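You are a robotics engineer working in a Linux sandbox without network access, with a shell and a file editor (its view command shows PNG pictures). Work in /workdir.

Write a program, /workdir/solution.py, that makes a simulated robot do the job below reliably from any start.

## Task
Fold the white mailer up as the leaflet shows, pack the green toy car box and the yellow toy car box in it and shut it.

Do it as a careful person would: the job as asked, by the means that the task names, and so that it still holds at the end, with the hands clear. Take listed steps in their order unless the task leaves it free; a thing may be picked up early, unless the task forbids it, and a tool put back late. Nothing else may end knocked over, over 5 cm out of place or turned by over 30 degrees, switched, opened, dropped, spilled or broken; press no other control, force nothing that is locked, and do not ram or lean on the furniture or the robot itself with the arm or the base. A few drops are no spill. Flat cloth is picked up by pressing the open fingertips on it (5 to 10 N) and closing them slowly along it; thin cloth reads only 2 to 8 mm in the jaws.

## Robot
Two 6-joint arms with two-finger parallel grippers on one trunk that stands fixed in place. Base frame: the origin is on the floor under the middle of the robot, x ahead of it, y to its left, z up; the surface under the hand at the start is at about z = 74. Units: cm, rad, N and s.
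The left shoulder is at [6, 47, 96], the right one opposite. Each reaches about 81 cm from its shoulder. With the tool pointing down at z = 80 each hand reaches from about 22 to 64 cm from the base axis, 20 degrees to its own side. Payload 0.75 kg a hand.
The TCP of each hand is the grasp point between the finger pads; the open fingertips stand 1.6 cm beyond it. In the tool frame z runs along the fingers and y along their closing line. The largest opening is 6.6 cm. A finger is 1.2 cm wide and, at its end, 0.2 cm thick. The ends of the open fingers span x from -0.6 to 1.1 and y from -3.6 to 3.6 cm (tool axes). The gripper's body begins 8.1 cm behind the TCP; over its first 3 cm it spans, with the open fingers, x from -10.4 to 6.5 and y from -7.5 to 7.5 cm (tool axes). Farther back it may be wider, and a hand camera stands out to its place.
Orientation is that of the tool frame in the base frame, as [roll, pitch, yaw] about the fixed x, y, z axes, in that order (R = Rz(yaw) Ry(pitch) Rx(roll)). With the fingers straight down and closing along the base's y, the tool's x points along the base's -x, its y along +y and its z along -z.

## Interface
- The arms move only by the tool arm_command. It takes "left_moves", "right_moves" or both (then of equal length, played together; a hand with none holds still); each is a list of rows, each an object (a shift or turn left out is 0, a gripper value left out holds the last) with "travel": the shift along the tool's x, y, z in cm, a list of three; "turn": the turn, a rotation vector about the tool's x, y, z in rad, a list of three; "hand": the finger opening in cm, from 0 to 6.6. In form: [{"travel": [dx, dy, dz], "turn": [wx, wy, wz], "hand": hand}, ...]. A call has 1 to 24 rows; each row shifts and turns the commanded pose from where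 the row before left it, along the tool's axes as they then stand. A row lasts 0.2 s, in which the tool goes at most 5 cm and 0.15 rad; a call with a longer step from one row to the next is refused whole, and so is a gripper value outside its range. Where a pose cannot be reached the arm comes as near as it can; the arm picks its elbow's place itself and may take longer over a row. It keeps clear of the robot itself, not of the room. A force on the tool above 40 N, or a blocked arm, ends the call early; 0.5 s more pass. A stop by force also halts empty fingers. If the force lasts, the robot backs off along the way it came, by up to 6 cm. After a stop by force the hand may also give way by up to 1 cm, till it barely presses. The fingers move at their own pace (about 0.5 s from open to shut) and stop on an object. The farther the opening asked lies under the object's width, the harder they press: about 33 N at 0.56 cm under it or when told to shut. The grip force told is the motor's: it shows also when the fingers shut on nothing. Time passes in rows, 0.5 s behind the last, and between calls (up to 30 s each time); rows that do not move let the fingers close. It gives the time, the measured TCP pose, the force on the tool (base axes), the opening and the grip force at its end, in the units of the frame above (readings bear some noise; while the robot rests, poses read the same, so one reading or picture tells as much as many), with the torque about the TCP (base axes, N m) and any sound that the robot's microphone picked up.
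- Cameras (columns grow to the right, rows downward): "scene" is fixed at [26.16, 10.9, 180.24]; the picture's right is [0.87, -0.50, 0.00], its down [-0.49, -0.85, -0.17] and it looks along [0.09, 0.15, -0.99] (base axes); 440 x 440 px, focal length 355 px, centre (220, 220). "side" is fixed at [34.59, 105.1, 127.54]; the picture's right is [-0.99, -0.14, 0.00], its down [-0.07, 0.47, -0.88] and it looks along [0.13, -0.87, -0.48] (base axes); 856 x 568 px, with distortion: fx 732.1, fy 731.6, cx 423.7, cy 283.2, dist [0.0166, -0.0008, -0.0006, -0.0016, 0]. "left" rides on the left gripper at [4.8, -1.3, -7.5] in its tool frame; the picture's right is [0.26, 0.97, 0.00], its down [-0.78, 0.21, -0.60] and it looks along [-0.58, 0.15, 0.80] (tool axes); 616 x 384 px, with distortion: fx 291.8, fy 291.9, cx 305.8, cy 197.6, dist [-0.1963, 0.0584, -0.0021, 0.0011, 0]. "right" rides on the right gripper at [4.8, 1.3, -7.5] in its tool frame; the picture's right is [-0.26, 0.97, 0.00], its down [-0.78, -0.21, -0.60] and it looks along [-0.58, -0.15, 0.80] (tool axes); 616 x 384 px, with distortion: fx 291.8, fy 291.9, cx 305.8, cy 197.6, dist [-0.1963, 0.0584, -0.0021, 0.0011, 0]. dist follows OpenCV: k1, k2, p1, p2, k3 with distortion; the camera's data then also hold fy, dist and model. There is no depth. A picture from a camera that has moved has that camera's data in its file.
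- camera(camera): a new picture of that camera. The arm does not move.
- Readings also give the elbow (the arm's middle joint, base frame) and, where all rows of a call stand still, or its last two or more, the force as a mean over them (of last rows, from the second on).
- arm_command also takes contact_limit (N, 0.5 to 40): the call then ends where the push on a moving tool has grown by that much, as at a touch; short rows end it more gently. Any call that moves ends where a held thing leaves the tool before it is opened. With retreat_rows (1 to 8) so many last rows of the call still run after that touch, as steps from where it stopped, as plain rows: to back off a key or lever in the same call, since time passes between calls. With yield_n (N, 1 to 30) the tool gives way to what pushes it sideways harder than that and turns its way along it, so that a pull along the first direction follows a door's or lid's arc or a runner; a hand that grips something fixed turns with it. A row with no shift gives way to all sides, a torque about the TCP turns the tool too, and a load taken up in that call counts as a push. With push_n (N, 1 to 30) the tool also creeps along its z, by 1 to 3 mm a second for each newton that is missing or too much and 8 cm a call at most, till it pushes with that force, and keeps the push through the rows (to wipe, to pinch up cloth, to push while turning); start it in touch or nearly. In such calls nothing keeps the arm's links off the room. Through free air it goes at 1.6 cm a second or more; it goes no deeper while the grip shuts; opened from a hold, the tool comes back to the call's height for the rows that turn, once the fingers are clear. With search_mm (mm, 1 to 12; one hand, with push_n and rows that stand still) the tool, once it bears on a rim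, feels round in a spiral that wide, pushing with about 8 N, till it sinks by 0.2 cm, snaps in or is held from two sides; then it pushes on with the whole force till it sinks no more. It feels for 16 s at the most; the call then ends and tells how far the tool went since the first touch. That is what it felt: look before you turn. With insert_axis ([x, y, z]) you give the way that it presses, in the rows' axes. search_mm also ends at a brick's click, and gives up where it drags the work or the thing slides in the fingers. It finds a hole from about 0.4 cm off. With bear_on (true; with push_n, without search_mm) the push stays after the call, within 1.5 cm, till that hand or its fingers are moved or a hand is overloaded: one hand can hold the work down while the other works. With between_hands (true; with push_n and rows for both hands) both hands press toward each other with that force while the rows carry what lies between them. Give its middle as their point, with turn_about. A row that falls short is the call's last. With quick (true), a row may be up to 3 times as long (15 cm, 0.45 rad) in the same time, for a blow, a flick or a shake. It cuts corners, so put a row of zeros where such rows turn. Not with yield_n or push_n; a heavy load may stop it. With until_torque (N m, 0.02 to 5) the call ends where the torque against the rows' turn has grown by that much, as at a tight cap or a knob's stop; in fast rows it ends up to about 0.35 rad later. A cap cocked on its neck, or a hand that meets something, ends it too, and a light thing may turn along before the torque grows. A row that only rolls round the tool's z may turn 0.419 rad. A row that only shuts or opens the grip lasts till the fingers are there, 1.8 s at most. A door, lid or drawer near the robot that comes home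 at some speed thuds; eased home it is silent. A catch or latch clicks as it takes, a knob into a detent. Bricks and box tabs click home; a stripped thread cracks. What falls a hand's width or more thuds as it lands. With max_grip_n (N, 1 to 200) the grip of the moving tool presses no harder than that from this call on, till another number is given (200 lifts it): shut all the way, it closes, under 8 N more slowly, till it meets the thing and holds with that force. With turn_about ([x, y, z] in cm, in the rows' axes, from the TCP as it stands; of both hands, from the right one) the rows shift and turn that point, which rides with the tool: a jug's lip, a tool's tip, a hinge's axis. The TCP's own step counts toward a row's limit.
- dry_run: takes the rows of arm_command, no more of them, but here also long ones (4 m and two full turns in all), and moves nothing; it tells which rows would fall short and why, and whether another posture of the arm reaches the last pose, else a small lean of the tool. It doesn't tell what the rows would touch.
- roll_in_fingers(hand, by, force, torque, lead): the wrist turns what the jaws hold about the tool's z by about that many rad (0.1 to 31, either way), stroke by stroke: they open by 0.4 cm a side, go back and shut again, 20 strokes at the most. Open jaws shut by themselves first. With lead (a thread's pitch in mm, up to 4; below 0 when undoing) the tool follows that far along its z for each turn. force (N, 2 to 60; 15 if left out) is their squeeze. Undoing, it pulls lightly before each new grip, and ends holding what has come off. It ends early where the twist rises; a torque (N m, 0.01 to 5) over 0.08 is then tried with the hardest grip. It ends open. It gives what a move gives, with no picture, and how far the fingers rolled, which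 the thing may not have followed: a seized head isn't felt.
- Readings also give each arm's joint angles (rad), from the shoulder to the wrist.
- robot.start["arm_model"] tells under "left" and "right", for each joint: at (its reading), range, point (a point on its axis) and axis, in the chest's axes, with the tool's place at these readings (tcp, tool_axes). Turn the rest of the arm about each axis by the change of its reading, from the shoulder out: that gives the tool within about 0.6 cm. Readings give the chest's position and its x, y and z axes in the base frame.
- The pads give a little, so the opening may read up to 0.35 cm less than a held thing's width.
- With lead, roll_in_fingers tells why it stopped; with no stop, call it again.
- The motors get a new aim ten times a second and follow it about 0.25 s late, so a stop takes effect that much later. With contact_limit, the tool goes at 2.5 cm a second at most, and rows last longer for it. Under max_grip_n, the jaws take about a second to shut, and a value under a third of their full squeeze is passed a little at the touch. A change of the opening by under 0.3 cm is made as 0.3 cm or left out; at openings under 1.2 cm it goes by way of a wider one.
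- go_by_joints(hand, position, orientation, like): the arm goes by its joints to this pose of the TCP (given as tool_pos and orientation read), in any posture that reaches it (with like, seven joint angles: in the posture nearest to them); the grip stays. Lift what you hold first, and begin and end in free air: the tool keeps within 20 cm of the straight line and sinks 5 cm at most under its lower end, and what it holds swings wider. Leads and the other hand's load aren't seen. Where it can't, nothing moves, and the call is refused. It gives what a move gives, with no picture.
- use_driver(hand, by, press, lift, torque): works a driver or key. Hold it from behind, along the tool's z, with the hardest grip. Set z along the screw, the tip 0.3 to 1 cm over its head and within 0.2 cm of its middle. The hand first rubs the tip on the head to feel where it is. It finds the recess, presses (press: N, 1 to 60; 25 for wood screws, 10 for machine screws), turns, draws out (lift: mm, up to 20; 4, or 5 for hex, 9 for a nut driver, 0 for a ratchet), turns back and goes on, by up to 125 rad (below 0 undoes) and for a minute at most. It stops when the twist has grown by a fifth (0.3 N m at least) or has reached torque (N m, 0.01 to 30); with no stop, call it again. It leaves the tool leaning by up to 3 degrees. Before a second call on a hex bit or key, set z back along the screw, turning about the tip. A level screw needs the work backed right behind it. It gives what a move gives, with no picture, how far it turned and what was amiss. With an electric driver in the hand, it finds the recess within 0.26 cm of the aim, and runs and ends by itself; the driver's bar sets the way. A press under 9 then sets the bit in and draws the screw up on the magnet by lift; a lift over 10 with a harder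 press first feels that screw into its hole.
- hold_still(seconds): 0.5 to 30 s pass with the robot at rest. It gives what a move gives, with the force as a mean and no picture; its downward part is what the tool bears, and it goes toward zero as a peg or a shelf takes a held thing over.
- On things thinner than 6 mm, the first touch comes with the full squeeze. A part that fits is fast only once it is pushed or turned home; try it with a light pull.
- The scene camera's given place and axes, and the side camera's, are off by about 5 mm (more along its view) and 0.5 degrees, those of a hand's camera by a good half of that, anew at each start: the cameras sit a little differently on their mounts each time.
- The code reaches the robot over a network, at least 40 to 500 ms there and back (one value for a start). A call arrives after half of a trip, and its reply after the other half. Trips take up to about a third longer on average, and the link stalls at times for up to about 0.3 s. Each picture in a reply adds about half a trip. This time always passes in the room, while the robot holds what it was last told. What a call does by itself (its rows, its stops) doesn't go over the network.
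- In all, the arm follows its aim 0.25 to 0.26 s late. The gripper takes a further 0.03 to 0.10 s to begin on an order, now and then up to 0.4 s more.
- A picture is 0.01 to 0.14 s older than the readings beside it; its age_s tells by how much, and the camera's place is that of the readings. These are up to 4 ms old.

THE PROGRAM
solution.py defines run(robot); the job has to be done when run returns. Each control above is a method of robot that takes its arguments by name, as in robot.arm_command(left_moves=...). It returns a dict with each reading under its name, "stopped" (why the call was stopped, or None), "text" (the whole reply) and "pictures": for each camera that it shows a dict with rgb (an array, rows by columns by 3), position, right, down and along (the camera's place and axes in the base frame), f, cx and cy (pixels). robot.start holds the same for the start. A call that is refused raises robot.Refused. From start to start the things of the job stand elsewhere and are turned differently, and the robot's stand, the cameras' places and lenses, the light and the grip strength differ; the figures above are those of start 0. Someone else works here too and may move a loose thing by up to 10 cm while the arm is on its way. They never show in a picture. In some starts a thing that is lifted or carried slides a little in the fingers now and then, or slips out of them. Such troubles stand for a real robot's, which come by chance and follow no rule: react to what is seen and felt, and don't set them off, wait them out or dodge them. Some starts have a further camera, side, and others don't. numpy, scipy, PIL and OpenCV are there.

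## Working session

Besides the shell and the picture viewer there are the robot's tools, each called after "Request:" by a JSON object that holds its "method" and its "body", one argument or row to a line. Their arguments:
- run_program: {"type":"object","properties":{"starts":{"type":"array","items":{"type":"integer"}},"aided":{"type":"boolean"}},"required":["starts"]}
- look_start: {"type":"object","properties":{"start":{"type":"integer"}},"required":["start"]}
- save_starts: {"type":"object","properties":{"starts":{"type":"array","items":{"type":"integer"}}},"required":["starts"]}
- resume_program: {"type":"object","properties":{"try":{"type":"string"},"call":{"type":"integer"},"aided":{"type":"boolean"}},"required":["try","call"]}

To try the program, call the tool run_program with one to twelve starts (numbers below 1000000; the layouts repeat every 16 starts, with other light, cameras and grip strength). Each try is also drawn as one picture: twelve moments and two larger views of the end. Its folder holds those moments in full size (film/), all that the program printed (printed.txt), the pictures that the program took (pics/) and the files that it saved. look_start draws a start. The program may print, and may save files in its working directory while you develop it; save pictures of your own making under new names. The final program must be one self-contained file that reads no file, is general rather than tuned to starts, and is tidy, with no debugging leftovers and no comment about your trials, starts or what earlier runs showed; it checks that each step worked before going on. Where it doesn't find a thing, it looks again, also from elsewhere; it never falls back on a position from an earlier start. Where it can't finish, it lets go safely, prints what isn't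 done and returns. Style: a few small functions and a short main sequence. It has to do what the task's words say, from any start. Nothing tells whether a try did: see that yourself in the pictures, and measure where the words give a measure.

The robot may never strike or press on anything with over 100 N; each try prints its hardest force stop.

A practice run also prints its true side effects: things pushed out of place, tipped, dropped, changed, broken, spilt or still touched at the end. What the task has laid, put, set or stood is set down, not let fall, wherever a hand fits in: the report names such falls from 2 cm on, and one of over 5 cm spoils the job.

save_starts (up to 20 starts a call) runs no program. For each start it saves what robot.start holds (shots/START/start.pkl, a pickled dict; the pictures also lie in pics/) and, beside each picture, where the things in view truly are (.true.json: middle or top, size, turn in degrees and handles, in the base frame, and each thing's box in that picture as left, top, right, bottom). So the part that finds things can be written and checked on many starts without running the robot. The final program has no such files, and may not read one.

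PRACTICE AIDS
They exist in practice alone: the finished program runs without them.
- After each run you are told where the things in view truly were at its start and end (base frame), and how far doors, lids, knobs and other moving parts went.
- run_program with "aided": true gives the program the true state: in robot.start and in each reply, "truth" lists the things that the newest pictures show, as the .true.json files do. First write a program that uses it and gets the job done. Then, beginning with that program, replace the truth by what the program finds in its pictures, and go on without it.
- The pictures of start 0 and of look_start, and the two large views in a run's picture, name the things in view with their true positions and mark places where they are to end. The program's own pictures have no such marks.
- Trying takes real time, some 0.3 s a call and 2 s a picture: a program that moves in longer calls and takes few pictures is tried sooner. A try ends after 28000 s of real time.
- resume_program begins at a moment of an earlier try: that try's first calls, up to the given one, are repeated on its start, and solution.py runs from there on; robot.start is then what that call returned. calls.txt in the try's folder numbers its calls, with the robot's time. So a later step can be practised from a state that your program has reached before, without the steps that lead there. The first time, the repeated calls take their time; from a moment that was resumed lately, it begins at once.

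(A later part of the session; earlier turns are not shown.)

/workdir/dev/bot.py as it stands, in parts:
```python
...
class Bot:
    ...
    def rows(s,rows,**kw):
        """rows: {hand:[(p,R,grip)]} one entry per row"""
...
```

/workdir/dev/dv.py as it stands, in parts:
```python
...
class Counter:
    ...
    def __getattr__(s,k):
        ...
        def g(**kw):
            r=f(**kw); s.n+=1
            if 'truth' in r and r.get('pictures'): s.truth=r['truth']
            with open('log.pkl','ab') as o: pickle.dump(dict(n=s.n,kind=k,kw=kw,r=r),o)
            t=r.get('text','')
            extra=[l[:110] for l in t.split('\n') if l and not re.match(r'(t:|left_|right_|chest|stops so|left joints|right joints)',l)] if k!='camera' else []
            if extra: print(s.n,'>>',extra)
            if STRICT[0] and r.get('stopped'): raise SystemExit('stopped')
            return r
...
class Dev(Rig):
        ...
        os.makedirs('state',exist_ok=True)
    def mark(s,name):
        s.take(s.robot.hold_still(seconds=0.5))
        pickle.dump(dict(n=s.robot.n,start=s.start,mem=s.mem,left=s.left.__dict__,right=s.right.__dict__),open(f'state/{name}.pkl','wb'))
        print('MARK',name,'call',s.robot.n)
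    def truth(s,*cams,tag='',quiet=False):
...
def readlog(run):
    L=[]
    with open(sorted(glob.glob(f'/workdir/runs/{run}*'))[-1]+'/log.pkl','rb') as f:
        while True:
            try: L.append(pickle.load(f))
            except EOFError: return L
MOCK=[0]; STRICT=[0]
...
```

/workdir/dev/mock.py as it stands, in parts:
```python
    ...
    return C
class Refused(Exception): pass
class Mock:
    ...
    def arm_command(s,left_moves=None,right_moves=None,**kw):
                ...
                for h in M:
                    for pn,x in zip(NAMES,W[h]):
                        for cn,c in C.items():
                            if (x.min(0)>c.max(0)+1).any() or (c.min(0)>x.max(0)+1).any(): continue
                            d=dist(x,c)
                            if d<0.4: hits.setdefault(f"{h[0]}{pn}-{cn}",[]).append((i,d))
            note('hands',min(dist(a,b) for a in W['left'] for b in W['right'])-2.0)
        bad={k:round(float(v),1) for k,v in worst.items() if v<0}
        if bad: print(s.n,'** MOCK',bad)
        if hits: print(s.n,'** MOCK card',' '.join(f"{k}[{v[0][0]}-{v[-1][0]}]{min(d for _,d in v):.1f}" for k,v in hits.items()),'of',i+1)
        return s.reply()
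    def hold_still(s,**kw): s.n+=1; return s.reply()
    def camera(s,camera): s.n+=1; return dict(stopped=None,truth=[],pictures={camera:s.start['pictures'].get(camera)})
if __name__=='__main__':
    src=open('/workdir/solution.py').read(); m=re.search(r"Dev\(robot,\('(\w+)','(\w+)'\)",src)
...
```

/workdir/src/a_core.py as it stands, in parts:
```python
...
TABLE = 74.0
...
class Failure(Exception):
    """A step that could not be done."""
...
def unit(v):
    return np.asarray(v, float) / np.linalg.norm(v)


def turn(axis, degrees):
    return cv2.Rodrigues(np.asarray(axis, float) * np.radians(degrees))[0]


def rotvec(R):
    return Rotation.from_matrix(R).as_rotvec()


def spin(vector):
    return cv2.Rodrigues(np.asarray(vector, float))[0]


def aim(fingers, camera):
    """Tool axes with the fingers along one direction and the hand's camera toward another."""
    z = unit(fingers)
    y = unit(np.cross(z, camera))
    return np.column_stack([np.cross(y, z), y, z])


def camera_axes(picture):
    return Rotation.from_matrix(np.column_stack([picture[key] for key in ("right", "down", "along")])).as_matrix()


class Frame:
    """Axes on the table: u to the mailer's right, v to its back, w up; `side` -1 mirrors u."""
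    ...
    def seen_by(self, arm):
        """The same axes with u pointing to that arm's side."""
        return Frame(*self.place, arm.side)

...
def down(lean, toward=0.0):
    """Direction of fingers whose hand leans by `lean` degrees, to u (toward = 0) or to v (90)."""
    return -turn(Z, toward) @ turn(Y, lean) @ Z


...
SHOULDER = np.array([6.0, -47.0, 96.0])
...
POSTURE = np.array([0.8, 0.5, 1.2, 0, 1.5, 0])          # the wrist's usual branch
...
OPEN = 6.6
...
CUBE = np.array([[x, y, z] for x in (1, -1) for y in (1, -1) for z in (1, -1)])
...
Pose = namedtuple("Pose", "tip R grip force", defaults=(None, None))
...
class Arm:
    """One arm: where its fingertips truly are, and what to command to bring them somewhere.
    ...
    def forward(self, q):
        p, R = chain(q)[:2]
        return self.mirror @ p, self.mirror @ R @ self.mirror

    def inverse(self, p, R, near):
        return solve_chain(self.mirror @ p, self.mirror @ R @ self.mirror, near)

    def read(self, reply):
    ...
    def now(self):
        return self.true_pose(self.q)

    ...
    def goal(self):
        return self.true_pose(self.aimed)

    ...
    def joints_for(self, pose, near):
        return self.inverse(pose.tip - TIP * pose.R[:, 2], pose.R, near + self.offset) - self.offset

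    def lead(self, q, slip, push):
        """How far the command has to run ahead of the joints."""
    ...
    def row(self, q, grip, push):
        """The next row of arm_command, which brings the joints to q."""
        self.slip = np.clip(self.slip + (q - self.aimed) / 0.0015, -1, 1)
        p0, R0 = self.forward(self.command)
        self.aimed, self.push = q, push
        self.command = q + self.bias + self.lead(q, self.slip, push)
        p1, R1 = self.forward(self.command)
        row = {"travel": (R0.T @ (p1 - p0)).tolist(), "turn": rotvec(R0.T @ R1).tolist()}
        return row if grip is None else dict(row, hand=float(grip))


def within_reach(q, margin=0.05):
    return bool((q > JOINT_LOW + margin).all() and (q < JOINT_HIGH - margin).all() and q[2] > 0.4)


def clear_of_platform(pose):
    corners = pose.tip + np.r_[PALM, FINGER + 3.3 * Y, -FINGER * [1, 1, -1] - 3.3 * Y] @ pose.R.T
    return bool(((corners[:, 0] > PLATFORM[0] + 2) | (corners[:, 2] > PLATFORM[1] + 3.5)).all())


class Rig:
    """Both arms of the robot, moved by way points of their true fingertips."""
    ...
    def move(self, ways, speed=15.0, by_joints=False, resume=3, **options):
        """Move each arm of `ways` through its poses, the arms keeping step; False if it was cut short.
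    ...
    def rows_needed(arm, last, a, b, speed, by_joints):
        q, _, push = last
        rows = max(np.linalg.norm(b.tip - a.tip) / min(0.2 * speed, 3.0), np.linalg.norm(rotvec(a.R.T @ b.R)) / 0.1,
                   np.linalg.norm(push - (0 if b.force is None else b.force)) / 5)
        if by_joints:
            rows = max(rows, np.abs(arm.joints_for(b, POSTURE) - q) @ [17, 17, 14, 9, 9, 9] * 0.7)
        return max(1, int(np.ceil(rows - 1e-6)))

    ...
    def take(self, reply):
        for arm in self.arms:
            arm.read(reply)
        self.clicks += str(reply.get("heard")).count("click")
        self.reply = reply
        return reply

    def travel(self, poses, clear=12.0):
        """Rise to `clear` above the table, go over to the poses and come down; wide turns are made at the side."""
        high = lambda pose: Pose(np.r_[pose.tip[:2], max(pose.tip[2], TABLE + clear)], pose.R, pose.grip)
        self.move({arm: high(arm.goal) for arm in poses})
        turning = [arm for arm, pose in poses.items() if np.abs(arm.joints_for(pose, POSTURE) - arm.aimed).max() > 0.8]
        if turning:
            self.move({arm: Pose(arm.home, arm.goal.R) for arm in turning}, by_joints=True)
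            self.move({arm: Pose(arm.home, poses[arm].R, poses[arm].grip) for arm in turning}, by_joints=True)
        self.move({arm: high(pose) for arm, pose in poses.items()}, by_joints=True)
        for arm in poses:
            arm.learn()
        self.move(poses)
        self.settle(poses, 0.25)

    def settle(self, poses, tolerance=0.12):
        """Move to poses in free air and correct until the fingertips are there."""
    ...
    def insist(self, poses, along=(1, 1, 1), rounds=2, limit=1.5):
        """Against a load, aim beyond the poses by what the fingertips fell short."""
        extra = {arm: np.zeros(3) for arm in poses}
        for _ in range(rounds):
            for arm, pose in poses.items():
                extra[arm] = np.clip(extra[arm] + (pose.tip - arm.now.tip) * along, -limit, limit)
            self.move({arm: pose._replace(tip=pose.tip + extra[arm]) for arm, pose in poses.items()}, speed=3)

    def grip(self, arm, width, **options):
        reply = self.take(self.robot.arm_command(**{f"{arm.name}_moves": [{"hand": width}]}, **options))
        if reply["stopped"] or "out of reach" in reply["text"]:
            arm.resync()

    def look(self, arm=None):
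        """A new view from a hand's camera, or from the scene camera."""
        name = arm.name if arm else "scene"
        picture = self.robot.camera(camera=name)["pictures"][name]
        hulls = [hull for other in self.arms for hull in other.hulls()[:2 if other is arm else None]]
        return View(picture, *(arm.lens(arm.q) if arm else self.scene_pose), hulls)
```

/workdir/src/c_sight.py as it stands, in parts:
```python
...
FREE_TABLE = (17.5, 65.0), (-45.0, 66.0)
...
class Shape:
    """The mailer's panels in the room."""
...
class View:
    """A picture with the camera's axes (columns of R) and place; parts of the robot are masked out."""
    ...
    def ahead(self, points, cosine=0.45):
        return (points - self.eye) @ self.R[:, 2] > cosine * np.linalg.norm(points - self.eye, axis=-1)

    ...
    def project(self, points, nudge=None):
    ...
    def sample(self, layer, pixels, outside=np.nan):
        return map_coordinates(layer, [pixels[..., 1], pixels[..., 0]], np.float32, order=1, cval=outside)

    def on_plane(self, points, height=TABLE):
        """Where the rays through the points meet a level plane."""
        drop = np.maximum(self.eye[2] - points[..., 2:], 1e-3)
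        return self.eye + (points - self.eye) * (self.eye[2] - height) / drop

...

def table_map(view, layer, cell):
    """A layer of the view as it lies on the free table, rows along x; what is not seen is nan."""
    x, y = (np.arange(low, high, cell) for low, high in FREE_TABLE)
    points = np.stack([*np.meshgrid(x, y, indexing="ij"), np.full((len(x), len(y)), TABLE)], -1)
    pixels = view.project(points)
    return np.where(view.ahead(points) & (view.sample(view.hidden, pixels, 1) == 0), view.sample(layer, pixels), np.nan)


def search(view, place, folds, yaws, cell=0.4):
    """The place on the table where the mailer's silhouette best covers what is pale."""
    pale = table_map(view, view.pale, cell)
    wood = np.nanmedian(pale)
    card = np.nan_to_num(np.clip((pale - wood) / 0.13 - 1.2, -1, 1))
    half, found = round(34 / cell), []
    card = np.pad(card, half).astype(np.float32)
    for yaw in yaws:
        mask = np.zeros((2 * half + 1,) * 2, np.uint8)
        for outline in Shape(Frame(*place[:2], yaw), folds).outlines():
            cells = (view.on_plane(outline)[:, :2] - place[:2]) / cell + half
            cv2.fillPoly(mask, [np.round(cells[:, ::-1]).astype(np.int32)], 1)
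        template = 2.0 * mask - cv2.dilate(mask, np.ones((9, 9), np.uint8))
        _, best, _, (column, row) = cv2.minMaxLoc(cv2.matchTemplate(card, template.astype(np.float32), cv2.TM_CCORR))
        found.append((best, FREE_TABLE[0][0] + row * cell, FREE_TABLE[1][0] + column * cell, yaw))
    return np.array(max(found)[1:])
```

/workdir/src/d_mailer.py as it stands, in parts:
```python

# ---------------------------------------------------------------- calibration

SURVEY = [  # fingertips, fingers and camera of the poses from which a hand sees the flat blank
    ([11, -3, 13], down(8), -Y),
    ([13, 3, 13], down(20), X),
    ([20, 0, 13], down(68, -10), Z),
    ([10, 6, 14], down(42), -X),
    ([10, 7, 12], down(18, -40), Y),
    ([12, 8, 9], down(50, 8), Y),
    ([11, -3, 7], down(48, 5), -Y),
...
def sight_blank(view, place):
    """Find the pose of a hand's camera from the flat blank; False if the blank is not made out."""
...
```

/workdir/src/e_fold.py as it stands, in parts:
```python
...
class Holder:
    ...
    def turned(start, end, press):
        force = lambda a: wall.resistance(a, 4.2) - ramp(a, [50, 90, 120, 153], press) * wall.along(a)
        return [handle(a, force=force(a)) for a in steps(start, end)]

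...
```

View /workdir/view/a.png

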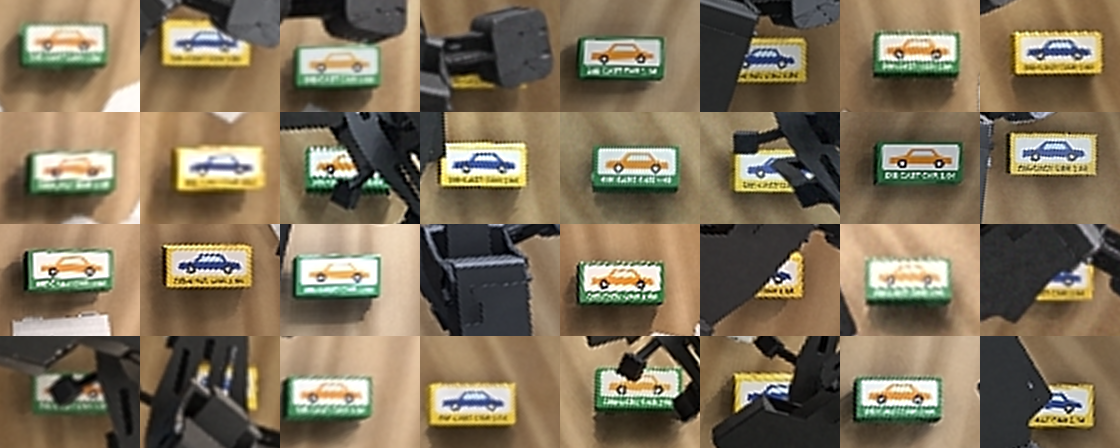

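```bash
cd /workdir && python3 - <<'E'
import re
p='src/a_core.py'; s=open(p).read()
s=s.replace('''        self.aimed, self.push = q, push
        self.command = q + self.bias + self.lead(q, self.slip, push)
        p1, R1 = self.forward(self.command)
        row = {"travel": (R0.T @ (p1 - p0)).tolist(), "turn": rotvec(R0.T @ R1).tolist()}
''','''        self.aimed, self.push = q, push
        p1, R1 = self.forward(q + self.bias + self.lead(q, self.slip, push))
        shift, swing = p1 - p0, rotvec(R0.T @ R1)
        share = 1 / max(1, np.linalg.norm(shift) / 4.9, np.linalg.norm(swing) / 0.147)
        self.command = self.inverse(p0 + share * shift, R0 @ spin(share * swing), q)
        row = {"travel": (share * R0.T @ shift).tolist(), "turn": (share * swing).tolist()}
''')
s=s.replace("[17, 17, 14, 9, 9, 9] * 0.7)","[14, 14, 12, 7.5, 7.5, 7.5])")
open(p,'w').write(s)
E
cat >> src/c_sight.py <<'E'


CAR = np.array([8.5, 4.0, 1.8])


def paint_map(view, colour, cell):
    """Where the free table shows that car box's paint, judged against the wood's own hue."""
    red, green, blue = (table_map(view, np.log(view.rgb[..., k] + 12), cell) for k in range(3))
    hues = np.stack([green - red, green - blue])
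    warm = red - blue > 0.2
    wood = np.median(hues[:, warm], axis=1) if warm.sum() * cell ** 2 > 100 else np.array([-0.17, 0.27])
    greener, yellower = hues - wood[:, None, None]
    if colour == "green":
        return (greener > 0.33) & (yellower > -0.3), np.isnan(red)
    return (yellower > 0.22) & (greener > -0.04) & (greener < 0.25), np.isnan(red)


def find_car(view, colour, floor=0.0, cell=0.12):
    """Place (x, y, yaw of its length) of a toy car box that lies `floor` above the table, or None."""
    paint, unseen = paint_map(view, colour, cell)
    unseen = cv2.dilate(unseen.astype(np.uint8), np.ones((5, 5), np.uint8), borderValue=1) > 0
    paint = cv2.morphologyEx(paint.astype(np.uint8), cv2.MORPH_OPEN, np.ones((2, 2), np.uint8))
    count, blobs, stats, _ = cv2.connectedComponentsWithStats(cv2.dilate(paint, np.ones((15, 15), np.uint8)))
    ways = np.array([turn(Z, a)[:2, 0] for a in range(0, 360, 10)])
    found = []
    for blob in np.flatnonzero(stats[1:, cv2.CC_STAT_AREA] * cell ** 2 > 15) + 1:
        cells = np.argwhere((blobs == blob) & (paint > 0))
        points = cells * cell + [FREE_TABLE[0][0], FREE_TABLE[1][0]]
        reach = points @ ways.T
        free = ~unseen[tuple(cells[reach.argmax(0)].T)]

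        def errors(place):
            corners = view.on_plane(Frame(*place)(CUBE * CAR / 2 + (floor + CAR[2] / 2) * Z))[:, :2]
            beyond = (corners @ ways.T).max(0) - reach.max(0)
            return np.where(free, beyond, np.minimum(beyond, 0))

        middle = view.on_plane(np.r_[points.mean(0), TABLE], TABLE + floor + 1)
        best = min((least_squares(errors, [*middle[:2], yaw], x_scale=[1, 1, 10], loss="soft_l1", f_scale=0.15)
                    for yaw in (0, 60, 120)), key=lambda result: result.cost)
        if free.mean() > 0.6:
            found.append((np.abs(best.fun[free]).mean(), list(best.x)))
    if DEBUG: print([(round(e, 2), np.round(x, 1)) for e, x in found])
    return np.array(min(found)[1]) if found and min(found)[0] < 0.45 else None
DEBUG=0
E
sed -i '/^CAR = np.array(\[4.0/d' src/f_pack.py
cat > /tmp/c2.py <<'E'
import sys,time; sys.path.insert(0,'/workdir/dev')
from dv import *
import dv
class RB: pass
for s in range(16):
    st=pickle.load(open(f'shots/{s}/start.pkl','rb'))
    rb=RB(); rb.start=st; rb.camera=lambda camera:st
    rig=Rig(rb)
    T={t['name'].split()[0]:t for t in json.load(open(glob.glob(f'shots/{s}/pics/*scene.true.json')[0]))['things'] if 'car' in t['name']}
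    o=f'{s}'
    for arm in (None,)+rig.arms:
        v=rig.look(arm)
        for c in('green','yellow'):
            t0=time.time(); p=find_car(v,c)
            if p is not None:
                t=T.get(c); o+=f" | {arm.name[0] if arm else 's'}{c[0]} "+(str(np.r_[p[:2]-t['centre'][:2],(p[2]-t['yaw']+90)%180-90].round(1)) if t else 'no truth '+str(p))
    print(o,round(time.time()-t0,2))
E
python3 /tmp/c2.py
```

```text
0 | lg [ 1.   0.3 -0.3] | ry [-0.2  0.1 -2.3] 0.24
1 | ry [1.9 0.  5.8] 0.24
2 | ry [ 4.2 -0.4  1.5] 0.27
3 | sy [1.2 0.  0.5] | lg [-1.  -0.2  0.6] | ry [-1.7  0.9 -0.8] 0.21
4 | sy [  1.   -0.6 -10.8] | lg [ 0.2 -0.8  1. ] 0.15
5 | lg [ 3.   3.7 -5. ] 0.21
6 | lg [ 0.8 -0.7 -3.3] | ry [ 2.7 -1.   5.3] 0.23
7 | sg [ 0.8  1.3 -1.9] | ry [ 1.7 -4.  -3.2] 0.21
8 | ry [ 1.2 -0.7  2.1] 0.22
9 | ry [-1.  -0.8 -1.8] 0.23
10 | sg [-0.7  0.1  1. ] | ry [-1.5  0.9  0.4] 0.22
11 | lg [-1.5  0.7  2. ] | ry [-2.1  1.7  3.2] 0.24
12 | lg [-1.3 -1.   5.1] | ry [-0.5  1.9  0.7] 0.25
13 | ry [ 0.5  0.4 -0.1] 0.22
14 | lg [ 2.1  2.8 -2. ] | ry [-0.8  1.8 -3.3] 0.2
15 | ry [-0.9 -0.9 -4.1] 0.22
```

```bash
cd /workdir && cat > /tmp/c3.py <<'E'
import sys,time; sys.path.insert(0,'/workdir/dev')
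from dv import *
import dv
class RB: pass
out=[]
for s in range(16):
    st=pickle.load(open(f'shots/{s}/start.pkl','rb'))
    pic=st['pictures']['scene']; v=View(pic,camera_axes(pic),np.array(pic['position']))
    T={t['name'].split()[0]:t for t in json.load(open(glob.glob(f'shots/{s}/pics/*scene.true.json')[0]))['things'] if 'car' in t['name']}
    rgb=np.nan_to_num(np.stack([table_map(v,v.rgb[...,k],.12) for k in range(3)],-1)); row=[]; o=str(s)
    for c in('green','yellow'):
        m,_=paint_map(v,c,.12); im=rgb.copy(); im[m]=255,0,255
        t=T.get(c,dict(centre=[40,-8],yaw=0)); i,j=int((t['centre'][0]-17.5)/.12),int((t['centre'][1]+45)/.12)
        row.append(np.pad(im,((60,60),(60,60),(0,0)))[i:i+120,j:j+120])
        p=find_car(v,c); o+=' | '+(str(np.r_[p[:2]-t['centre'][:2],(p[2]-t['yaw']+90)%180-90].round(1)) if p is not None else '-')
    print(o)
    out.append(np.hstack(row))
cv2.imwrite('view/a.png',np.vstack([np.hstack(out[i:i+4]) for i in range(0,16,4)])[...,::-1])
E
python3 /tmp/c3.py
```

```text
0 | - | [-0.8  0.7 -3.8]
1 | - | -
2 | - | -
3 | - | [ 1.2  0.1 -0.1]
4 | - | [  1.   -0.6 -10.7]
5 | - | -
6 | - | -
7 | [ 0.7  1.2 -1.6] | -
8 | - | [0.4 1.3 3.4]
9 | - | -
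10 | [-0.7  0.1  1. ] | -
11 | - | -
12 | - | -
13 | - | [-2.2 -0.2 -7. ]
14 | [ 1.   0.1 -2. ] | -
15 | - | -[ WARN:0@18.125] global loadsave.cpp:1063 imwrite_ Unsupported depth image for selected encoder is fallbacked to CV_8U.
```

View /workdir/view/a.png

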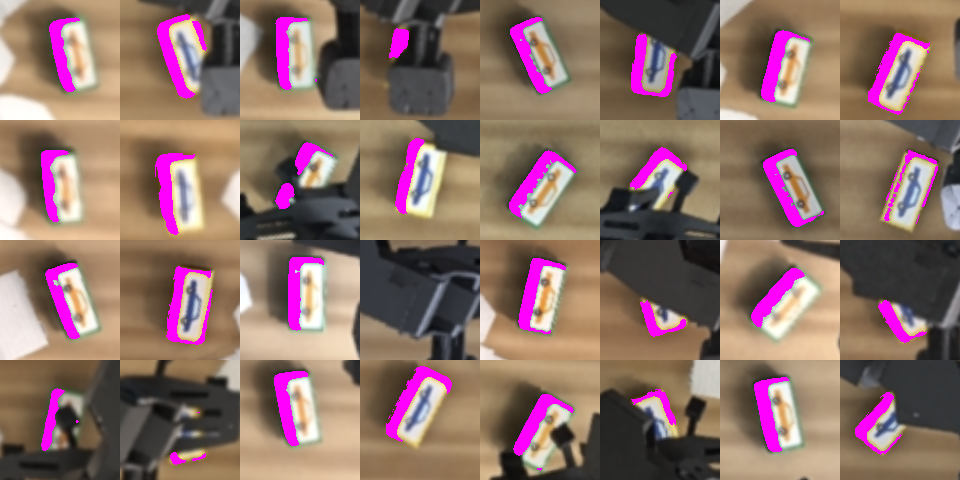

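```bash
cd /workdir && python3 - <<'E'
p='src/c_sight.py'; s=open(p).read()
s=s.replace('''        if free.mean() > 0.6:
            found.append((np.abs(best.fun[free]).mean(), list(best.x)))
''','''        pixel = np.linalg.norm(middle - view.eye) / view.focal[0]
        if free.mean() > 0.6:
            found.append((np.abs(best.fun[free]).mean() / (0.3 + 2.8 * pixel), list(best.x)))
''').replace("min(found)[0] < 0.45","min(found)[0] < 1")
open(p,'w').write(s)
E
sed -i 's/^out=\[\]/out=[]; dv.DEBUG=0/' /tmp/c3.py; python3 /tmp/c3.py 2>/dev/null
cat > /tmp/c4.py <<'E'
import sys,time; sys.path.insert(0,'/workdir/dev')
from dv import *
import dv
# false positives: all logged pictures
n=0
for run in('030','034','037','038','041'):
  for l in readlog(run):
    if l['kind']!='camera' or l['kw']['camera']=='side': continue
    pic=l['r']['pictures'][l['kw']['camera']]; v=View(pic,camera_axes(pic),np.array(pic['position']))
    T={t['name'].split()[0]:t for t in l['r'].get('truth',[]) if 'car' in t['name']}
    o=''
    for c in('green','yellow'):
        p=find_car(v,c); t=T.get(c)
        if p is None and t is None: continue
        o+=f' {c[0]} '+('miss %s'%t['centre'] if p is None else ('extra %s'%p if t is None else str(np.r_[p[:2]-t['centre'][:2],(p[2]-t['yaw']+90)%180-90].round(1))))
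    if o: print(run,l['n'],l['kw']['camera'],o)
E
python3 /tmp/c4.py | head -50
```

```text
0 | [ -0.8   0.  -12. ] | [-0.8  0.7 -3.8]
1 | [-1.1 -1.4 -2. ] | -
2 | [-0.6 -0.6 -5. ] | [ 0.4 -0.5  3.4]
3 | [0.7 0.2 4. ] | [ 1.2  0.1 -0.1]
4 | [  0.1  -1.4 -15. ] | [  1.   -0.6 -10.7]
5 | [ -0.5  -0.5 -14. ] | [ -0.8  -1.  -17. ]
6 | [ 0.5 -0.2 -6. ] | -
7 | [ 0.7  1.2 -1.6] | [ 0.7  1.4 -3. ]
8 | [ -0.2   0.1 -19. ] | [0.4 1.3 3.4]
9 | [-1.2  0.1 -9. ] | -
10 | [-0.7  0.1  1. ] | -
11 | - | -
12 | - | -
13 | [ -1.8  -1.3 -10. ] | [-2.2 -0.2 -7. ]
14 | [ 1.   0.1 -2. ] | -
15 | [-0.9 -0.8 -2. ] | -
030 123 right  g miss [49.6, 42.4, 74.9] y miss [27.0, -24.1, 74.9]
030 125 right  g miss [49.6, 42.4, 74.9] y miss [27.0, -24.1, 74.9]
030 133 right  g miss [49.6, 42.4, 74.9] y miss [27.0, -24.1, 74.9]
030 135 right  g miss [49.6, 42.4, 74.9] y miss [27.0, -24.1, 74.9]
030 148 left  g miss [49.6, 42.4, 74.9] y miss [27.0, -24.1, 74.9]
030 150 left  g miss [49.6, 42.4, 74.9] y miss [27.0, -24.1, 74.9]
030 158 left  g miss [49.6, 42.4, 74.9] y miss [27.0, -24.1, 74.9]
030 160 left  g miss [49.6, 42.4, 74.9] y miss [27.0, -24.1, 74.9]
030 163 scene  g [ 1.1  0.  -2. ] y [ 1.  -0.2  2. ]
034 216 left  g miss [49.6, 42.4, 74.9] y miss [27.0, -24.1, 74.9]
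034 218 left  g miss [49.6, 42.4, 74.9] y miss [27.0, -24.1, 74.9]
034 220 left  g miss [49.6, 42.4, 74.9] y miss [27.0, -24.1, 74.9]
034 224 left  g miss [49.6, 42.4, 74.9] y miss [27.0, -24.1, 74.9]
034 227 left  g miss [49.6, 42.4, 74.9] y miss [27.0, -24.1, 74.9]
034 229 left  g miss [49.6, 42.4, 74.9] y miss [27.0, -24.1, 74.9]
034 231 scene  g [ 1. -0. -2.] y [ 1.  -0.2  1.6]
034 252 right  g miss [49.6, 42.4, 74.9] y miss [27.0, -24.1, 74.9]
034 255 right  g miss [49.6, 42.4, 74.9] y miss [27.0, -24.1, 74.9]
034 257 right  g miss [49.6, 42.4, 74.9] y miss [27.0, -24.1, 74.9]
034 262 right  g miss [49.6, 42.4, 74.9] y miss [27.0, -24.1, 74.9]
034 264 right  g miss [49.6, 42.4, 74.9] y miss [27.0, -24.1, 74.9]
034 266 right  g miss [49.6, 42.4, 74.9] y miss [27.0, -24.1, 74.9]
034 270 right  g miss [49.6, 42.4, 74.9] y miss [27.0, -24.1, 74.9]
034 273 right  g miss [49.6, 42.4, 74.9] y miss [27.0, -24.1, 74.9]
034 275 right  g miss [49.6, 42.4, 74.9] y miss [27.0, -24.1, 74.9]
034 277 scene  g [ 1.1  0.  -2. ] y [0.5 0.  4.4]
037 262 right  g miss [49.6, 42.4, 74.9] y miss [27.0, -24.1, 74.9]
037 265 right  g miss [49.6, 42.4, 74.9] y miss [27.0, -24.1, 74.9]
037 267 right  g miss [49.6, 42.4, 74.9] y miss [27.0, -24.1, 74.9]
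037 270 right  g miss [49.6, 42.4, 74.9] y miss [27.0, -24.1, 74.9]
037 273 right  g miss [49.6, 42.4, 74.9] y miss [27.0, -24.1, 74.9]
037 275 right  g miss [49.6, 42.4, 74.9] y miss [27.0, -24.1, 74.9]
037 277 right  g miss [49.6, 42.4, 74.9] y miss [27.0, -24.1, 74.9]
037 284 right  g miss [49.6, 42.4, 74.9] y miss [27.0, -24.1, 74.9]
037 286 right  g miss [49.6, 42.4, 74.9] y miss [27.0, -24.1, 74.9]
037 289 right  g miss [49.6, 42.4, 74.9] y miss [27.0, -24.1, 74.9]
037 292 right  g miss [49.6, 42.4, 74.9] y miss [27.0, -24.1, 74.9]
037 293 scene  g [ 1.1  0.  -2. ] y [ 0.2 -0.   2.8]
038 313 left  g miss [40.7, 7.5, 82.3] y miss [27.0, -24.1, 74.9]
038 334 right  g miss [40.9, 7.5, 75.2] y miss [41.3, 2.5, 82.9]
038 341 scene  g [ 1.  -0.1  2. ] y [ 0.8 -0.1 -2. ]
038 367 left  g miss [41.1, 7.7, 75.2] y miss [41.5, 2.5, 75.2]
038 373 scene  g [ 1.1 -0.   1.1] y [1.  0.3 8. ]
038 391 right  g miss [41.3, 7.9, 75.3] y miss [41.5, 2.7, 75.3]
038 397 scene  g [1.  0.3 9. ] y miss [41.6, 2.7, 75.2]
```

```bash
cd /workdir && python3 dev/mont.py 038 left,right 2 0.8 0:2
```

```text
/workdir/runs/038_start14 2 (307, 986, 3)
```

View /workdir/view/a.png

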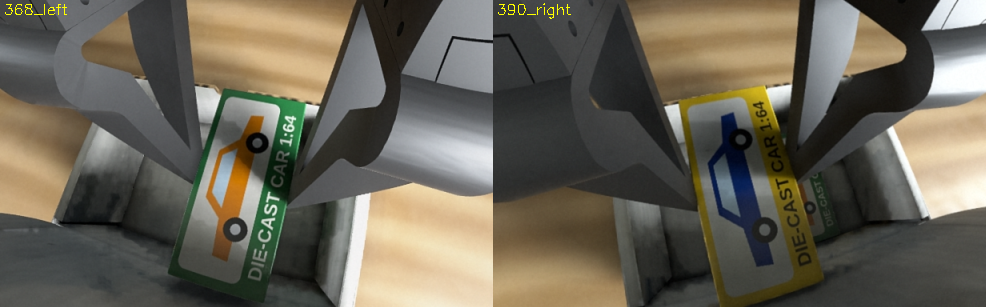

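```bash
cd /workdir && python3 - <<'E'
p='src/c_sight.py'; s=open(p).read()
s=s.replace('''def table_map(view, layer, cell):
    """A layer of the view as it lies on the free table, rows along x; what is not seen is nan."""
    x, y = (np.arange(low, high, cell) for low, high in FREE_TABLE)
    points = np.stack([*np.meshgrid(x, y, indexing="ij"), np.full((len(x), len(y)), TABLE)], -1)
    pixels = view.project(points)
    return np.where(view.ahead(points) & (view.sample(view.hidden, pixels, 1) == 0), view.sample(layer, pixels), np.nan)
''','''def table_map(view, layers, cell, height=TABLE):
    """Layers of the view as they lie over the free table, rows along x; what is not seen is nan."""
    x, y = (np.arange(low, high, cell) for low, high in FREE_TABLE)
    points = np.stack([*np.meshgrid(x, y, indexing="ij"), np.full((len(x), len(y)), height)], -1)
    pixels = view.project(points)
    seen = view.ahead(points) & (view.sample(view.hidden, pixels, 1) == 0)
    return np.array([np.where(seen, view.sample(layer, pixels), np.nan) for layer in layers])
''').replace("pale = table_map(view, view.pale, cell)","pale = table_map(view, [view.pale], cell)[0]")
a=s.index("def paint_map"); b=s.index("DEBUG=0")
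s=s[:a]+'''def paint_map(view, colour, cell, height):
    """Where that car box's paint shows, judged against the wood's own hue, and where nothing is seen."""
    hues = -np.diff(np.log(view.rgb + 12), axis=2).transpose(2, 0, 1) * np.array([-1, 1])[:, None, None]
    table = table_map(view, hues, 0.5)
    warm = table[1] - table[0] > 0.2
    wood = np.median(table[:, warm], axis=1) if warm.sum() > 400 else np.array([-0.17, 0.27])
    greener, yellower = table_map(view, hues, cell, height) - wood[:, None, None]
    if colour == "green":
        return (greener > 0.33) & (yellower > -0.3), np.isnan(greener)
    return (yellower > 0.22) & (greener > -0.04) & (greener < 0.25), np.isnan(greener)


def find_car(view, colour, floor=0.0, cell=0.12):
    """Place (x, y, yaw of its length) of a toy car box that lies `floor` above the table, or None."""
    height, square = TABLE + floor + CAR[2], lambda size: np.ones((size, size), np.uint8)
    paint, unseen = (mask.astype(np.uint8) for mask in paint_map(view, colour, cell, height))
    paint, unseen = cv2.morphologyEx(paint, cv2.MORPH_OPEN, square(2)), cv2.dilate(unseen, square(5), borderValue=1)
    _, blobs, stats, _ = cv2.connectedComponentsWithStats(cv2.dilate(paint, square(15)))
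    ways, found = np.array([turn(Z, a)[:2, 0] for a in range(0, 360, 10)]), []
    for blob in np.flatnonzero(stats[1:, cv2.CC_STAT_AREA] * cell ** 2 > 15) + 1:
        cells = np.argwhere((blobs == blob) & (paint > 0))
        points = cells * cell + np.array(FREE_TABLE)[:, 0]
        reach, middle = (points @ ways.T).max(0), points.mean(0)
        free = unseen[tuple(cells[(points @ ways.T).argmax(0)].T)] == 0

        def errors(place):
            corners = view.on_plane(Frame(*place)(CUBE * CAR / 2 + (floor + CAR[2] / 2) * Z), height)
            beyond = (corners[:, :2] @ ways.T).max(0) - reach
            return np.where(free, beyond, np.minimum(beyond, 0))

        if free.mean() > 0.45:
            best = min((least_squares(errors, [*middle, yaw], x_scale=[1, 1, 10], loss="soft_l1", f_scale=0.15)
                        for yaw in (0, 60, 120)), key=lambda result: result.cost)
            pixel = np.linalg.norm([*middle, height] - view.eye) / view.focal[0]
            found.append((np.abs(best.fun[free]).mean() / (0.3 + 2.8 * pixel), list(best.x)))
    return np.array(min(found)[1]) if found and min(found)[0] < 1 else None
'''
s=s.replace("    hues = -np.diff(np.log(view.rgb + 12), axis=2).transpose(2, 0, 1) * np.array([-1, 1])[:, None, None]\n","    red, green, blue = np.moveaxis(np.log(view.rgb + 12), 2, 0)\n    hues = green - red, green - blue\n")
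open(p,'w').write(s)
E
cat > /tmp/c5.py <<'E'
import sys,time; sys.path.insert(0,'/workdir/dev')
from dv import *
st=pickle.load(open('runs/038_start14/state/packed.pkl','rb'))
class RB: pass
rb=RB(); rb.start=st['start']; rig=Rig(rb)
for a in rig.arms: a.offset=st[a.name]['offset']
for l in readlog('038'):
    if l['kind']=='arm_command': rig.take(l['r'])
    if l['n'] in(313,334):
        a=getattr(rig,l['kw']['camera']); rb.camera=lambda camera:l['r']; v=rig.look(a); t0=time.time()
        c='green' if a.name=='left' else 'yellow'
        print(find_car(v,c,a.now.tip[2]-74.6),a.now.tip,[(t['centre'],t['yaw'],t['tilt']) for t in l['r']['truth'] if t['name'].startswith(c)],time.time()-t0)
E
python3 /tmp/c5.py; python3 /tmp/c2.py | head -5
```

```text
[40.92  8.    0.11] [40.43  7.47 82.43] [([40.7, 7.5, 82.3], -179.0, 1)] 0.1253964900970459
[ 41.08   2.36 180.63] [40.51  2.43 82.59] [([41.3, 2.5, 82.9], -179.0, 1)] 0.10473060607910156
0 | sg [ -0.8   0.3 -12. ] | lg [ 1.   0.3 -0.1] | ry [-0.2  0.1 -2.2] 0.08
1 | lg [ 0.1  0.4 -2. ] | ry [ 1.9 -0.   5.7] 0.09
2 | sg [-0.6 -0.6 -5. ] | ry [ 4.2 -0.4  1.4] 0.09
3 | sg [ 0.7 -0.1 -6. ] | sy [ 1.2 -0.   0.8] | lg [-1.1 -0.2  1.5] | ry [-1.7  0.9 -0.7] 0.11
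4 | sg [ 0.3 -1.3 -5. ] | sy [  1.   -0.6 -10.4] | lg [ 0.2 -0.8  1. ] 0.07
```

```bash
cd /workdir && tail -50 src/c_sight.py | head -20
ls src
```

```text
        mask = np.zeros((2 * half + 1,) * 2, np.uint8)
        for outline in Shape(Frame(*place[:2], yaw), folds).outlines():
            cells = (view.on_plane(outline)[:, :2] - place[:2]) / cell + half
            cv2.fillPoly(mask, [np.round(cells[:, ::-1]).astype(np.int32)], 1)
        template = 2.0 * mask - cv2.dilate(mask, np.ones((9, 9), np.uint8))
        _, best, _, (column, row) = cv2.minMaxLoc(cv2.matchTemplate(card, template.astype(np.float32), cv2.TM_CCORR))
        found.append((best, FREE_TABLE[0][0] + row * cell, FREE_TABLE[1][0] + column * cell, yaw))
    return np.array(max(found)[1:])


CAR = np.array([8.5, 4.0, 1.8])


def paint_map(view, colour, cell, height):
    """Where that car box's paint shows, judged against the wood's own hue, and where nothing is seen."""
    red, green, blue = np.moveaxis(np.log(view.rgb + 12), 2, 0)
    hues = green - red, green - blue
    table = table_map(view, hues, 0.5)
    warm = table[1] - table[0] > 0.2
    wood = np.median(table[:, warm], axis=1) if warm.sum() > 400 else np.array([-0.17, 0.27])
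a_core.py
b_model.py
c_sight.py
d_mailer.py
e_fold.py
f_pack.py
g_lid.py
```

```bash
cd /workdir && python3 - <<'E'
p='src/d_mailer.py'; s=open(p).read()
a=s.index("# ---------------------------------------------------------------- calibration")
s='''

WORK = np.array([37.5, 5.0, -90.0])                     # where both arms reach all of the mailer


class Mailer:
    """Where the mailer lies and how far each of its flaps is folded, as last seen."""

    def __init__(self, rig):
        self.rig, self.place, self.folds = rig, WORK, {}

    @property
    def frame(self):
        return Frame(*self.place)

    @property
    def shape(self):
        return Shape(self.frame, self.folds)

    def locate(self):
        """Search the whole table for the flat blank, with the hands out of the way."""
        for u in (31, 36, 26):
            stand_clear(self.rig, u)
            view = self.rig.look()
            place = search(view, self.place, self.folds, np.arange(-270, 90, 4))
            self.place, _ = fit([view], [(0.1, 0.7)], place, self.folds, [], (6, 3, 2))
            score = view.score(self.shape)
            print('locate', self.place, len(score), score.mean())
            if len(score) > 150 and score.mean() > 0.2:
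                self.rig.scene_pose = view.R, view.eye
                return
        raise Failure("the mailer was not found")


def stand_clear(rig, u=31):
    """Both hands go to the sides, high up, with their cameras looking down on the table."""
    rig.swing({arm: Frame(*WORK, arm.side).pose([u, 6, 24], down(18, -90), Y, OPEN) for arm in rig.arms})


'''+s[a:]+'''

def calibrate(rig, mailer, poses, sightings):
    """Look at the blank with both hands from these poses; sightings count only if it has stayed in place."""
    for _ in range(3):
        place, new = mailer.place, []
        frame = Frame(WORK[0], np.clip(place[1], 5, 10), WORK[2])
        for pose in poses:
            rig.swing({arm: frame.seen_by(arm).pose(*pose, OPEN) for arm in rig.arms})
            views = {arm: rig.look(arm) for arm in rig.arms}
            new += [(arm, arm.q, view.R, view.eye) for arm, view in views.items() if sight_blank(view, place)]
        mailer.locate()
        if np.abs(mailer.place - place).max() < 0.4 and all(sum(row[0] is arm for row in new) > 1 for arm in rig.arms):
            sightings += new
            adjust(rig, sightings)
            return mailer.locate()
    raise Failure("the hands' cameras did not make out the mailer")


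# ---------------------------------------------------------------- bringing the blank to the middle

def pressing_way(arm, places, push=10.0):
    """Poses with which shut fingers, pressed on a spot of the blank that they reach, draw it through these places."""
    work = Frame(*WORK, arm.side)
    for spot in ((13, 0), (18, 0), (11, -8), (11, 8), (19, -3), (6, 2), (10, 17), (12, -9)):
        tips = np.array([Frame(*place, arm.side)([*spot, CARD]) for place in places])
        drags = [0.38 * push * unit(step) + work.axes[:, 0] - push * Z for step in np.gradient(tips, axis=0)]
        for lean in ((25, 0), (40, 10), (45, -20), (55, -35)):
            R = aim(work.axes @ down(*lean), -work.axes[:, 1])
            way = [Pose(tip, R, 0.0, drag) for tip, drag in zip(tips, drags)]
            joints = [arm.joints_for(pose, POSTURE) for pose in way]
            if all(within_reach(q, 0.15) and q[2] > 0.55 and q[4] > 0.25 for q in joints) and all(map(clear_of_platform, way)):
                return way
    raise Failure(f"the {arm.name} arm cannot reach the mailer")


def drag_blank(rig, place, push=10.0):
    """Slide the blank to the working place; it is drawn away from the table's far side before it is turned."""
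    stages = [place, [36, place[1] - 2, place[2]], WORK] if abs(place[2] - WORK[2]) > 8 else [place, WORK]
    places = [place] + [row for a, b in zip(stages, stages[1:]) for row in np.linspace(a, b, 7)[1:]]
    ways = {arm: pressing_way(arm, places, push) for arm in rig.arms}
    at = lambda k, height, force=None: {arm: Pose(way[k].tip + height * Z, way[k].R, 0.0, force) for arm, way in ways.items()}
    rig.travel(at(0, 1.5), clear=8)
    rig.move(at(0, 0, -push * Z), speed=2)
    rig.move(ways, speed=6)
    rig.insist(at(-1, 0, -push * Z), along=(1, 1, 0), limit=2.5)
    for arm in ways:
        arm.aim_at(arm.now.tip)
    rig.move({arm: [arm.goal, Pose(arm.goal.tip + 6 * Z, arm.goal.R)] for arm in ways})
'''
s=s.replace('''    rig.insist(at(-1, 0, -push * Z), along=(1, 1, 0), limit=2.5)
    for arm in ways:
        arm.aim_at(arm.now.tip)
    rig.move({arm: [arm.goal, Pose(arm.goal.tip + 6 * Z, arm.goal.R)] for arm in ways})
''','''    rig.insist({arm: way[-1] for arm, way in ways.items()}, along=(1, 1, 0))
    rig.move({arm: [Pose(arm.now.tip + rise * Z, arm.now.R) for rise in (0, 6)] for arm in ways})
''')
open(p,'w').write(s)

p='src/a_core.py'; s=open(p).read()
s=s.replace('''    def travel(self, poses, clear=12.0):''','''    def swing(self, poses):
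        """Go by the joints to poses high in free air."""
        self.move(poses, speed=22, by_joints=True)

    def travel(self, poses, clear=12.0):''')
open(p,'w').write(s)

open('src/f_pack.py','w').write('''

# ---------------------------------------------------------------- the toy car boxes

CAR_GRIP, CAR_HOLD = 8.0, 0.6                           # squeeze, and the fingertips' height over its bottom


def car_pose(frame, height, grip=None):
    """Jaws across a toy car box that lies along v; the hand leans forward to keep clear of the lid."""
    return frame.pose(height * Z, down(18, -90), Y, grip)


def spot_car(rig, colour):
    """Look for a toy car box from above, then with the hands' cameras from several places."""
    for u in (None, 31, 14, 22):
        if u:
            rig.travel({arm: Pose(arm.home + 10 * Z, arm.goal.R) for arm in rig.arms})
            stand_clear(rig, u)
        for arm in (None, *rig.arms):
            place = find_car(rig.look(arm), colour)
            if place is not None:
                return place
    raise Failure(f"the {colour} toy car box was not found")


def grasp_frame(arm, place):
    """Of the two ways to take a toy car box across its sides, the better one for this arm."""
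    def cost(frame):
        pose = car_pose(frame, CAR_HOLD)
        q = arm.joints_for(pose, POSTURE)
        return q[5] + 10 * (not within_reach(q, 0.2)) + 10 * (not clear_of_platform(pose))

    return min((Frame(*place[:2], place[2] + a) for a in (-90, 90)), key=cost)


def holds_car(arm):
    return abs(arm.width - CAR[1] + 0.1) < 0.45


def pick_car(rig, arm, colour):
    """Take a toy car box, looking at it again just before the fingers go down; gives the frame of the grasp."""
    place = None
    for _ in range(7):
        aimed = spot_car(rig, colour) if place is None else place
        rig.travel({arm: car_pose(grasp_frame(arm, aimed), 3.5, OPEN)}, clear=9 if place is None else 3.5)
        place = find_car(rig.look(arm), colour)
        print('car', aimed, place)
        if place is None or np.linalg.norm(place[:2] - aimed[:2]) > 0.8 or abs(np.sin(np.radians(place[2] - aimed[2]))) > 0.1:
            continue
        car = grasp_frame(arm, place)
        rig.move({arm: [car_pose(car, 2.5), car_pose(car, CAR_HOLD)]}, speed=5)
        rig.settle({arm: car_pose(car, CAR_HOLD)}, 0.2)
        rig.grip(arm, 0, max_grip_n=CAR_GRIP)
        if holds_car(arm):
            return car
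        let_go_of_car(rig, arm)
    raise Failure(f"the {colour} toy car box could not be picked up")


def let_go_of_car(rig, arm, opening=OPEN):
    rig.grip(arm, opening, max_grip_n=200)
    rig.move({arm: Pose(arm.goal.tip + 3 * Z, arm.goal.R)}, speed=6)


def carry_car(rig, arm, start, end):
    """Carry a toy car box level and low; the wrist turns it on the way, within its range. False if it slips out."""
    place = Frame(*WORK, arm.side)([29, 1, 0])[:2]
    reach = np.degrees(np.arctan2(*(place - (arm.mirror @ SHOULDER)[:2])[::-1]))
    unwound = lambda frame: Rotation.from_matrix(frame.axes * [np.linalg.det(frame.axes), 1, 1]).as_euler("zyx", True)[0]
    first, last = (reach + (frame.place[2] + 90 - reach) % 360 - 90 for frame in (start, end))
    turning = [Frame(*place, yaw) for yaw in np.linspace(first, last, 7)] if abs(last - first) > 50 else []
    rig.move({arm: car_pose(start, 2.5)}, speed=5, resume=0)
    rig.move({arm: [car_pose(frame, 2.5) for frame in turning + [end]]}, speed=10, resume=0)
    return holds_car(arm)


def set_down(rig, arm, frame, floor, opening=OPEN):
    rig.move({arm: car_pose(frame, floor + CAR_HOLD + 1)}, speed=5, resume=0)
    rig.move({arm: car_pose(frame, floor + CAR_HOLD - 0.1)._replace(force=-Z)}, speed=2, resume=0)
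    let_go_of_car(rig, arm, opening)


def park_car(rig, arm, colour):
    """Put a toy car box that lies where the hands have to work at the side."""
    aside = Frame(54, WORK[1] - 30 * arm.side, WORK[2])
    for _ in range(4):
        if carry_car(rig, arm, pick_car(rig, arm, colour), aside):
            set_down(rig, arm, aside, 0)
            return rig.move({arm: car_pose(aside, 20)})
        let_go_of_car(rig, arm)
    raise Failure(f"the {colour} toy car box could not be moved aside")
''')
s=open('src/f_pack.py').read()
s=s.replace('''    unwound = lambda frame: Rotation.from_matrix(frame.axes * [np.linalg.det(frame.axes), 1, 1]).as_euler("zyx", True)[0]\n''','')
open('src/f_pack.py','w').write(s)

open('src/h_main.py','w').write('''

# ---------------------------------------------------------------- the job

def clear_the_middle(rig):
    for colour in ("green", "yellow"):
        y = spot_car(rig, colour)[1] - WORK[1]
        if abs(y) < 27:
            park_car(rig, rig.left if y > 0 else rig.right, colour)


def centre_blank(rig, mailer):
    for _ in range(4):
        mailer.locate()
        if (np.abs(mailer.place - WORK) < [0.7, 1.5, 2.5]).all():
            return
        drag_blank(rig, mailer.place)
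    raise Failure("the mailer could not be brought within reach of both arms")


def prepare(rig, mailer):
    sightings = []
    mailer.locate()
    calibrate(rig, mailer, SURVEY[1:4], sightings)
    rig.mark('rough')
    clear_the_middle(rig)
    rig.mark('parked')
    centre_blank(rig, mailer)
    rig.mark('centred')
    calibrate(rig, mailer, SURVEY, sightings)
''')
s=open('src/d_mailer.py').read().replace("([12, 8, 9], down(50, 8), Y)","([12, 8, 9], down(50, -8), Y)")
open('src/d_mailer.py','w').write(s)
E
cat > solution.py <<'E'
import sys; sys.path.insert(0,'/workdir/dev')
from dv import *
def run(robot):
    b=Dev(robot); m=b.mailer()
    prepare(b,m); b.truth(); b.mark('ready')
E
python3 - <<'E'
p='/workdir/dev/dv.py'; s=open(p).read()
s=s.replace('''    def mark(s,name):
        s.take(s.robot.hold_still(seconds=0.5))
        pickle.dump(dict(n=s.robot.n,start=s.start,mem=s.mem,''','''    def mailer(s):
        s.m=Mailer(s)
        if 'mailer' in s.mem: s.m.place,s.m.folds,s.scene_pose=s.mem['mailer']
        return s.m
    def mark(s,name):
        s.take(s.robot.hold_still(seconds=0.5))
        if hasattr(s,'m'): s.mem['mailer']=s.m.place,s.m.folds,s.scene_pose
        pickle.dump(dict(n=s.robot.n,start=s.start,mem=s.mem,''')
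open(p,'w').write(s)

p='/workdir/dev/mock.py'; s=open(p).read()
s=s[:s.index("if __name__=='__main__':")]
s=s.replace("if bad: print(s.n,'** MOCK',bad)","if bad: print(s.tag,s.n,where(),'** MOCK',bad)").replace("if hits: print(s.n,","if hits: print(s.tag,s.n,where(),")
s=s.replace("class Refused(Exception)","""import traceback
def where(): return '>'.join(f'{f.name}:{f.lineno}' for f in traceback.extract_stack() if re.search(r'src/[d-y]_',f.filename))[-60:]
class Refused(Exception)""")
s+='''def simulate(start,seed=0,state=None):
    M=Mock(state['start'],state) if state else Mock(pickle.load(open(f'/workdir/shots/{start}/start.pkl','rb'))); M.tag=f'[{start}]'
    rs=np.random.RandomState(seed*100+start)
    T={t['name']:t for t in json.load(open(glob.glob(f'/workdir/shots/{start}/pics/*scene.true.json')[0]))['things']}
    for f in glob.glob(f'/workdir/shots/{start}/pics/*.true.json'): T.update({t['name']:t for t in json.load(open(f))['things'] if 'centre' in t})
    W={k:np.array([*T[n]['centre'][:2],T[n]['yaw']],float) for k,n in dict(m='white mailer',green='green toy car box',yellow='yellow toy car box').items()}
    if state: W['m']=state['mem']['mailer'][0]
    if seed:
        for k in('green','yellow'): W[k]+=rs.uniform(-1,1,3)*[6,6,30]; W[k][0]=np.clip(W[k][0],24,58)
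    M.W=W
    def init(s,*a,**k): O['init'](s,*a,**k); M.rig=s
    dv.Dev.__init__=init
    def locate(s,*a): dv.stand_clear(s.rig); s.place=W['m']
    dv.Mailer.locate=locate; dv.sight_blank=lambda *a:True; dv.Rig.look=lambda s,arm=None:namedtuple('V','R eye')(0,0)
    def adjust(rig,S):
        for a in rig.arms: a.offset=np.radians(np.clip(rs.randn(6)*[1.5,1,1.5,2.5,2.5,2.5],-5,5))*bool(seed)
    dv.adjust=adjust
    def drag(rig,place,*a): O['drag_blank'](rig,place,*a); W['m']=WORK+rs.uniform(-1,1,3)*[.6,1.4,2.4]*bool(seed)
    dv.drag_blank=drag
    dv.find_car=lambda v,c,floor=0:(M.__dict__.update(colour=c),W[c] if floor<1 else np.r_[[a for a in M.rig.arms if a.now.tip[2]<86][0].now.tip[:2],0])[1]; dv.holds_car=lambda a:True
    def set_down(rig,arm,frame,*a): O['set_down'](rig,arm,frame,*a); W[M.colour]=frame.place+[0,0,90]
    dv.set_down=set_down
    if 'patch' in O: O['patch'](M,W,rs)
    ns={}; exec(open('/workdir/solution.py').read(),ns)
    try: ns['run'](M)
    except Failure as e: print(M.tag,M.n,'FAIL',e,'>'.join(f'{f.name}:{f.lineno}' for f in traceback.extract_tb(e.__traceback__) if re.search(r'src/[d-y]_',f.filename))[-60:])
    return M
O=dict(init=dv.Dev.__init__,drag_blank=dv.drag_blank,set_down=dv.set_down)
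if __name__=='__main__':
    os.makedirs('/tmp/mock',exist_ok=True); os.chdir('/tmp/mock')
    r0=dv.Arm.row; dv.Arm.row=lambda a,q,*k:dict(r0(a,q,*k),_q=q); dv.MOCK[0]=1; dv.print=lambda *a,**k:None
    dv.Dev.show=lambda *a,**k:None; dv.Dev.truth=lambda s,*c,**k:{}; dv.Dev.mark=lambda *a:None
    m=re.search(r"Dev\\(robot,\\('(\\w+)','(\\w+)'\\)",open('/workdir/solution.py').read())
    state=pickle.load(open(glob.glob(f'/workdir/runs/{m[1]}*')[0]+f'/state/{m[2]}.pkl','rb')) if m else None
    for k in eval(sys.argv[1]) if len(sys.argv)>1 else [14]: M=simulate(k,int(sys.argv[2]) if len(sys.argv)>2 else 0,state)
    print('mock done',M.n,'calls',M.rows,'rows')
'''
open(p,'w').write(s)
p='/workdir/dev/dv.py'; s=open(p).read()
s=s.replace("            with open('log.pkl','ab') as o: pickle","            with open('/dev/null' if MOCK[0] else 'log.pkl','ab') as o: pickle")
open(p,'w').write(s)
E
time python3 dev/mock.py 'range(6)' 2>&1 | tail -40
```

```text
mock done 60 calls 825 rows
real	0m23.059s
user	0m22.324s
sys	0m0.210s
```

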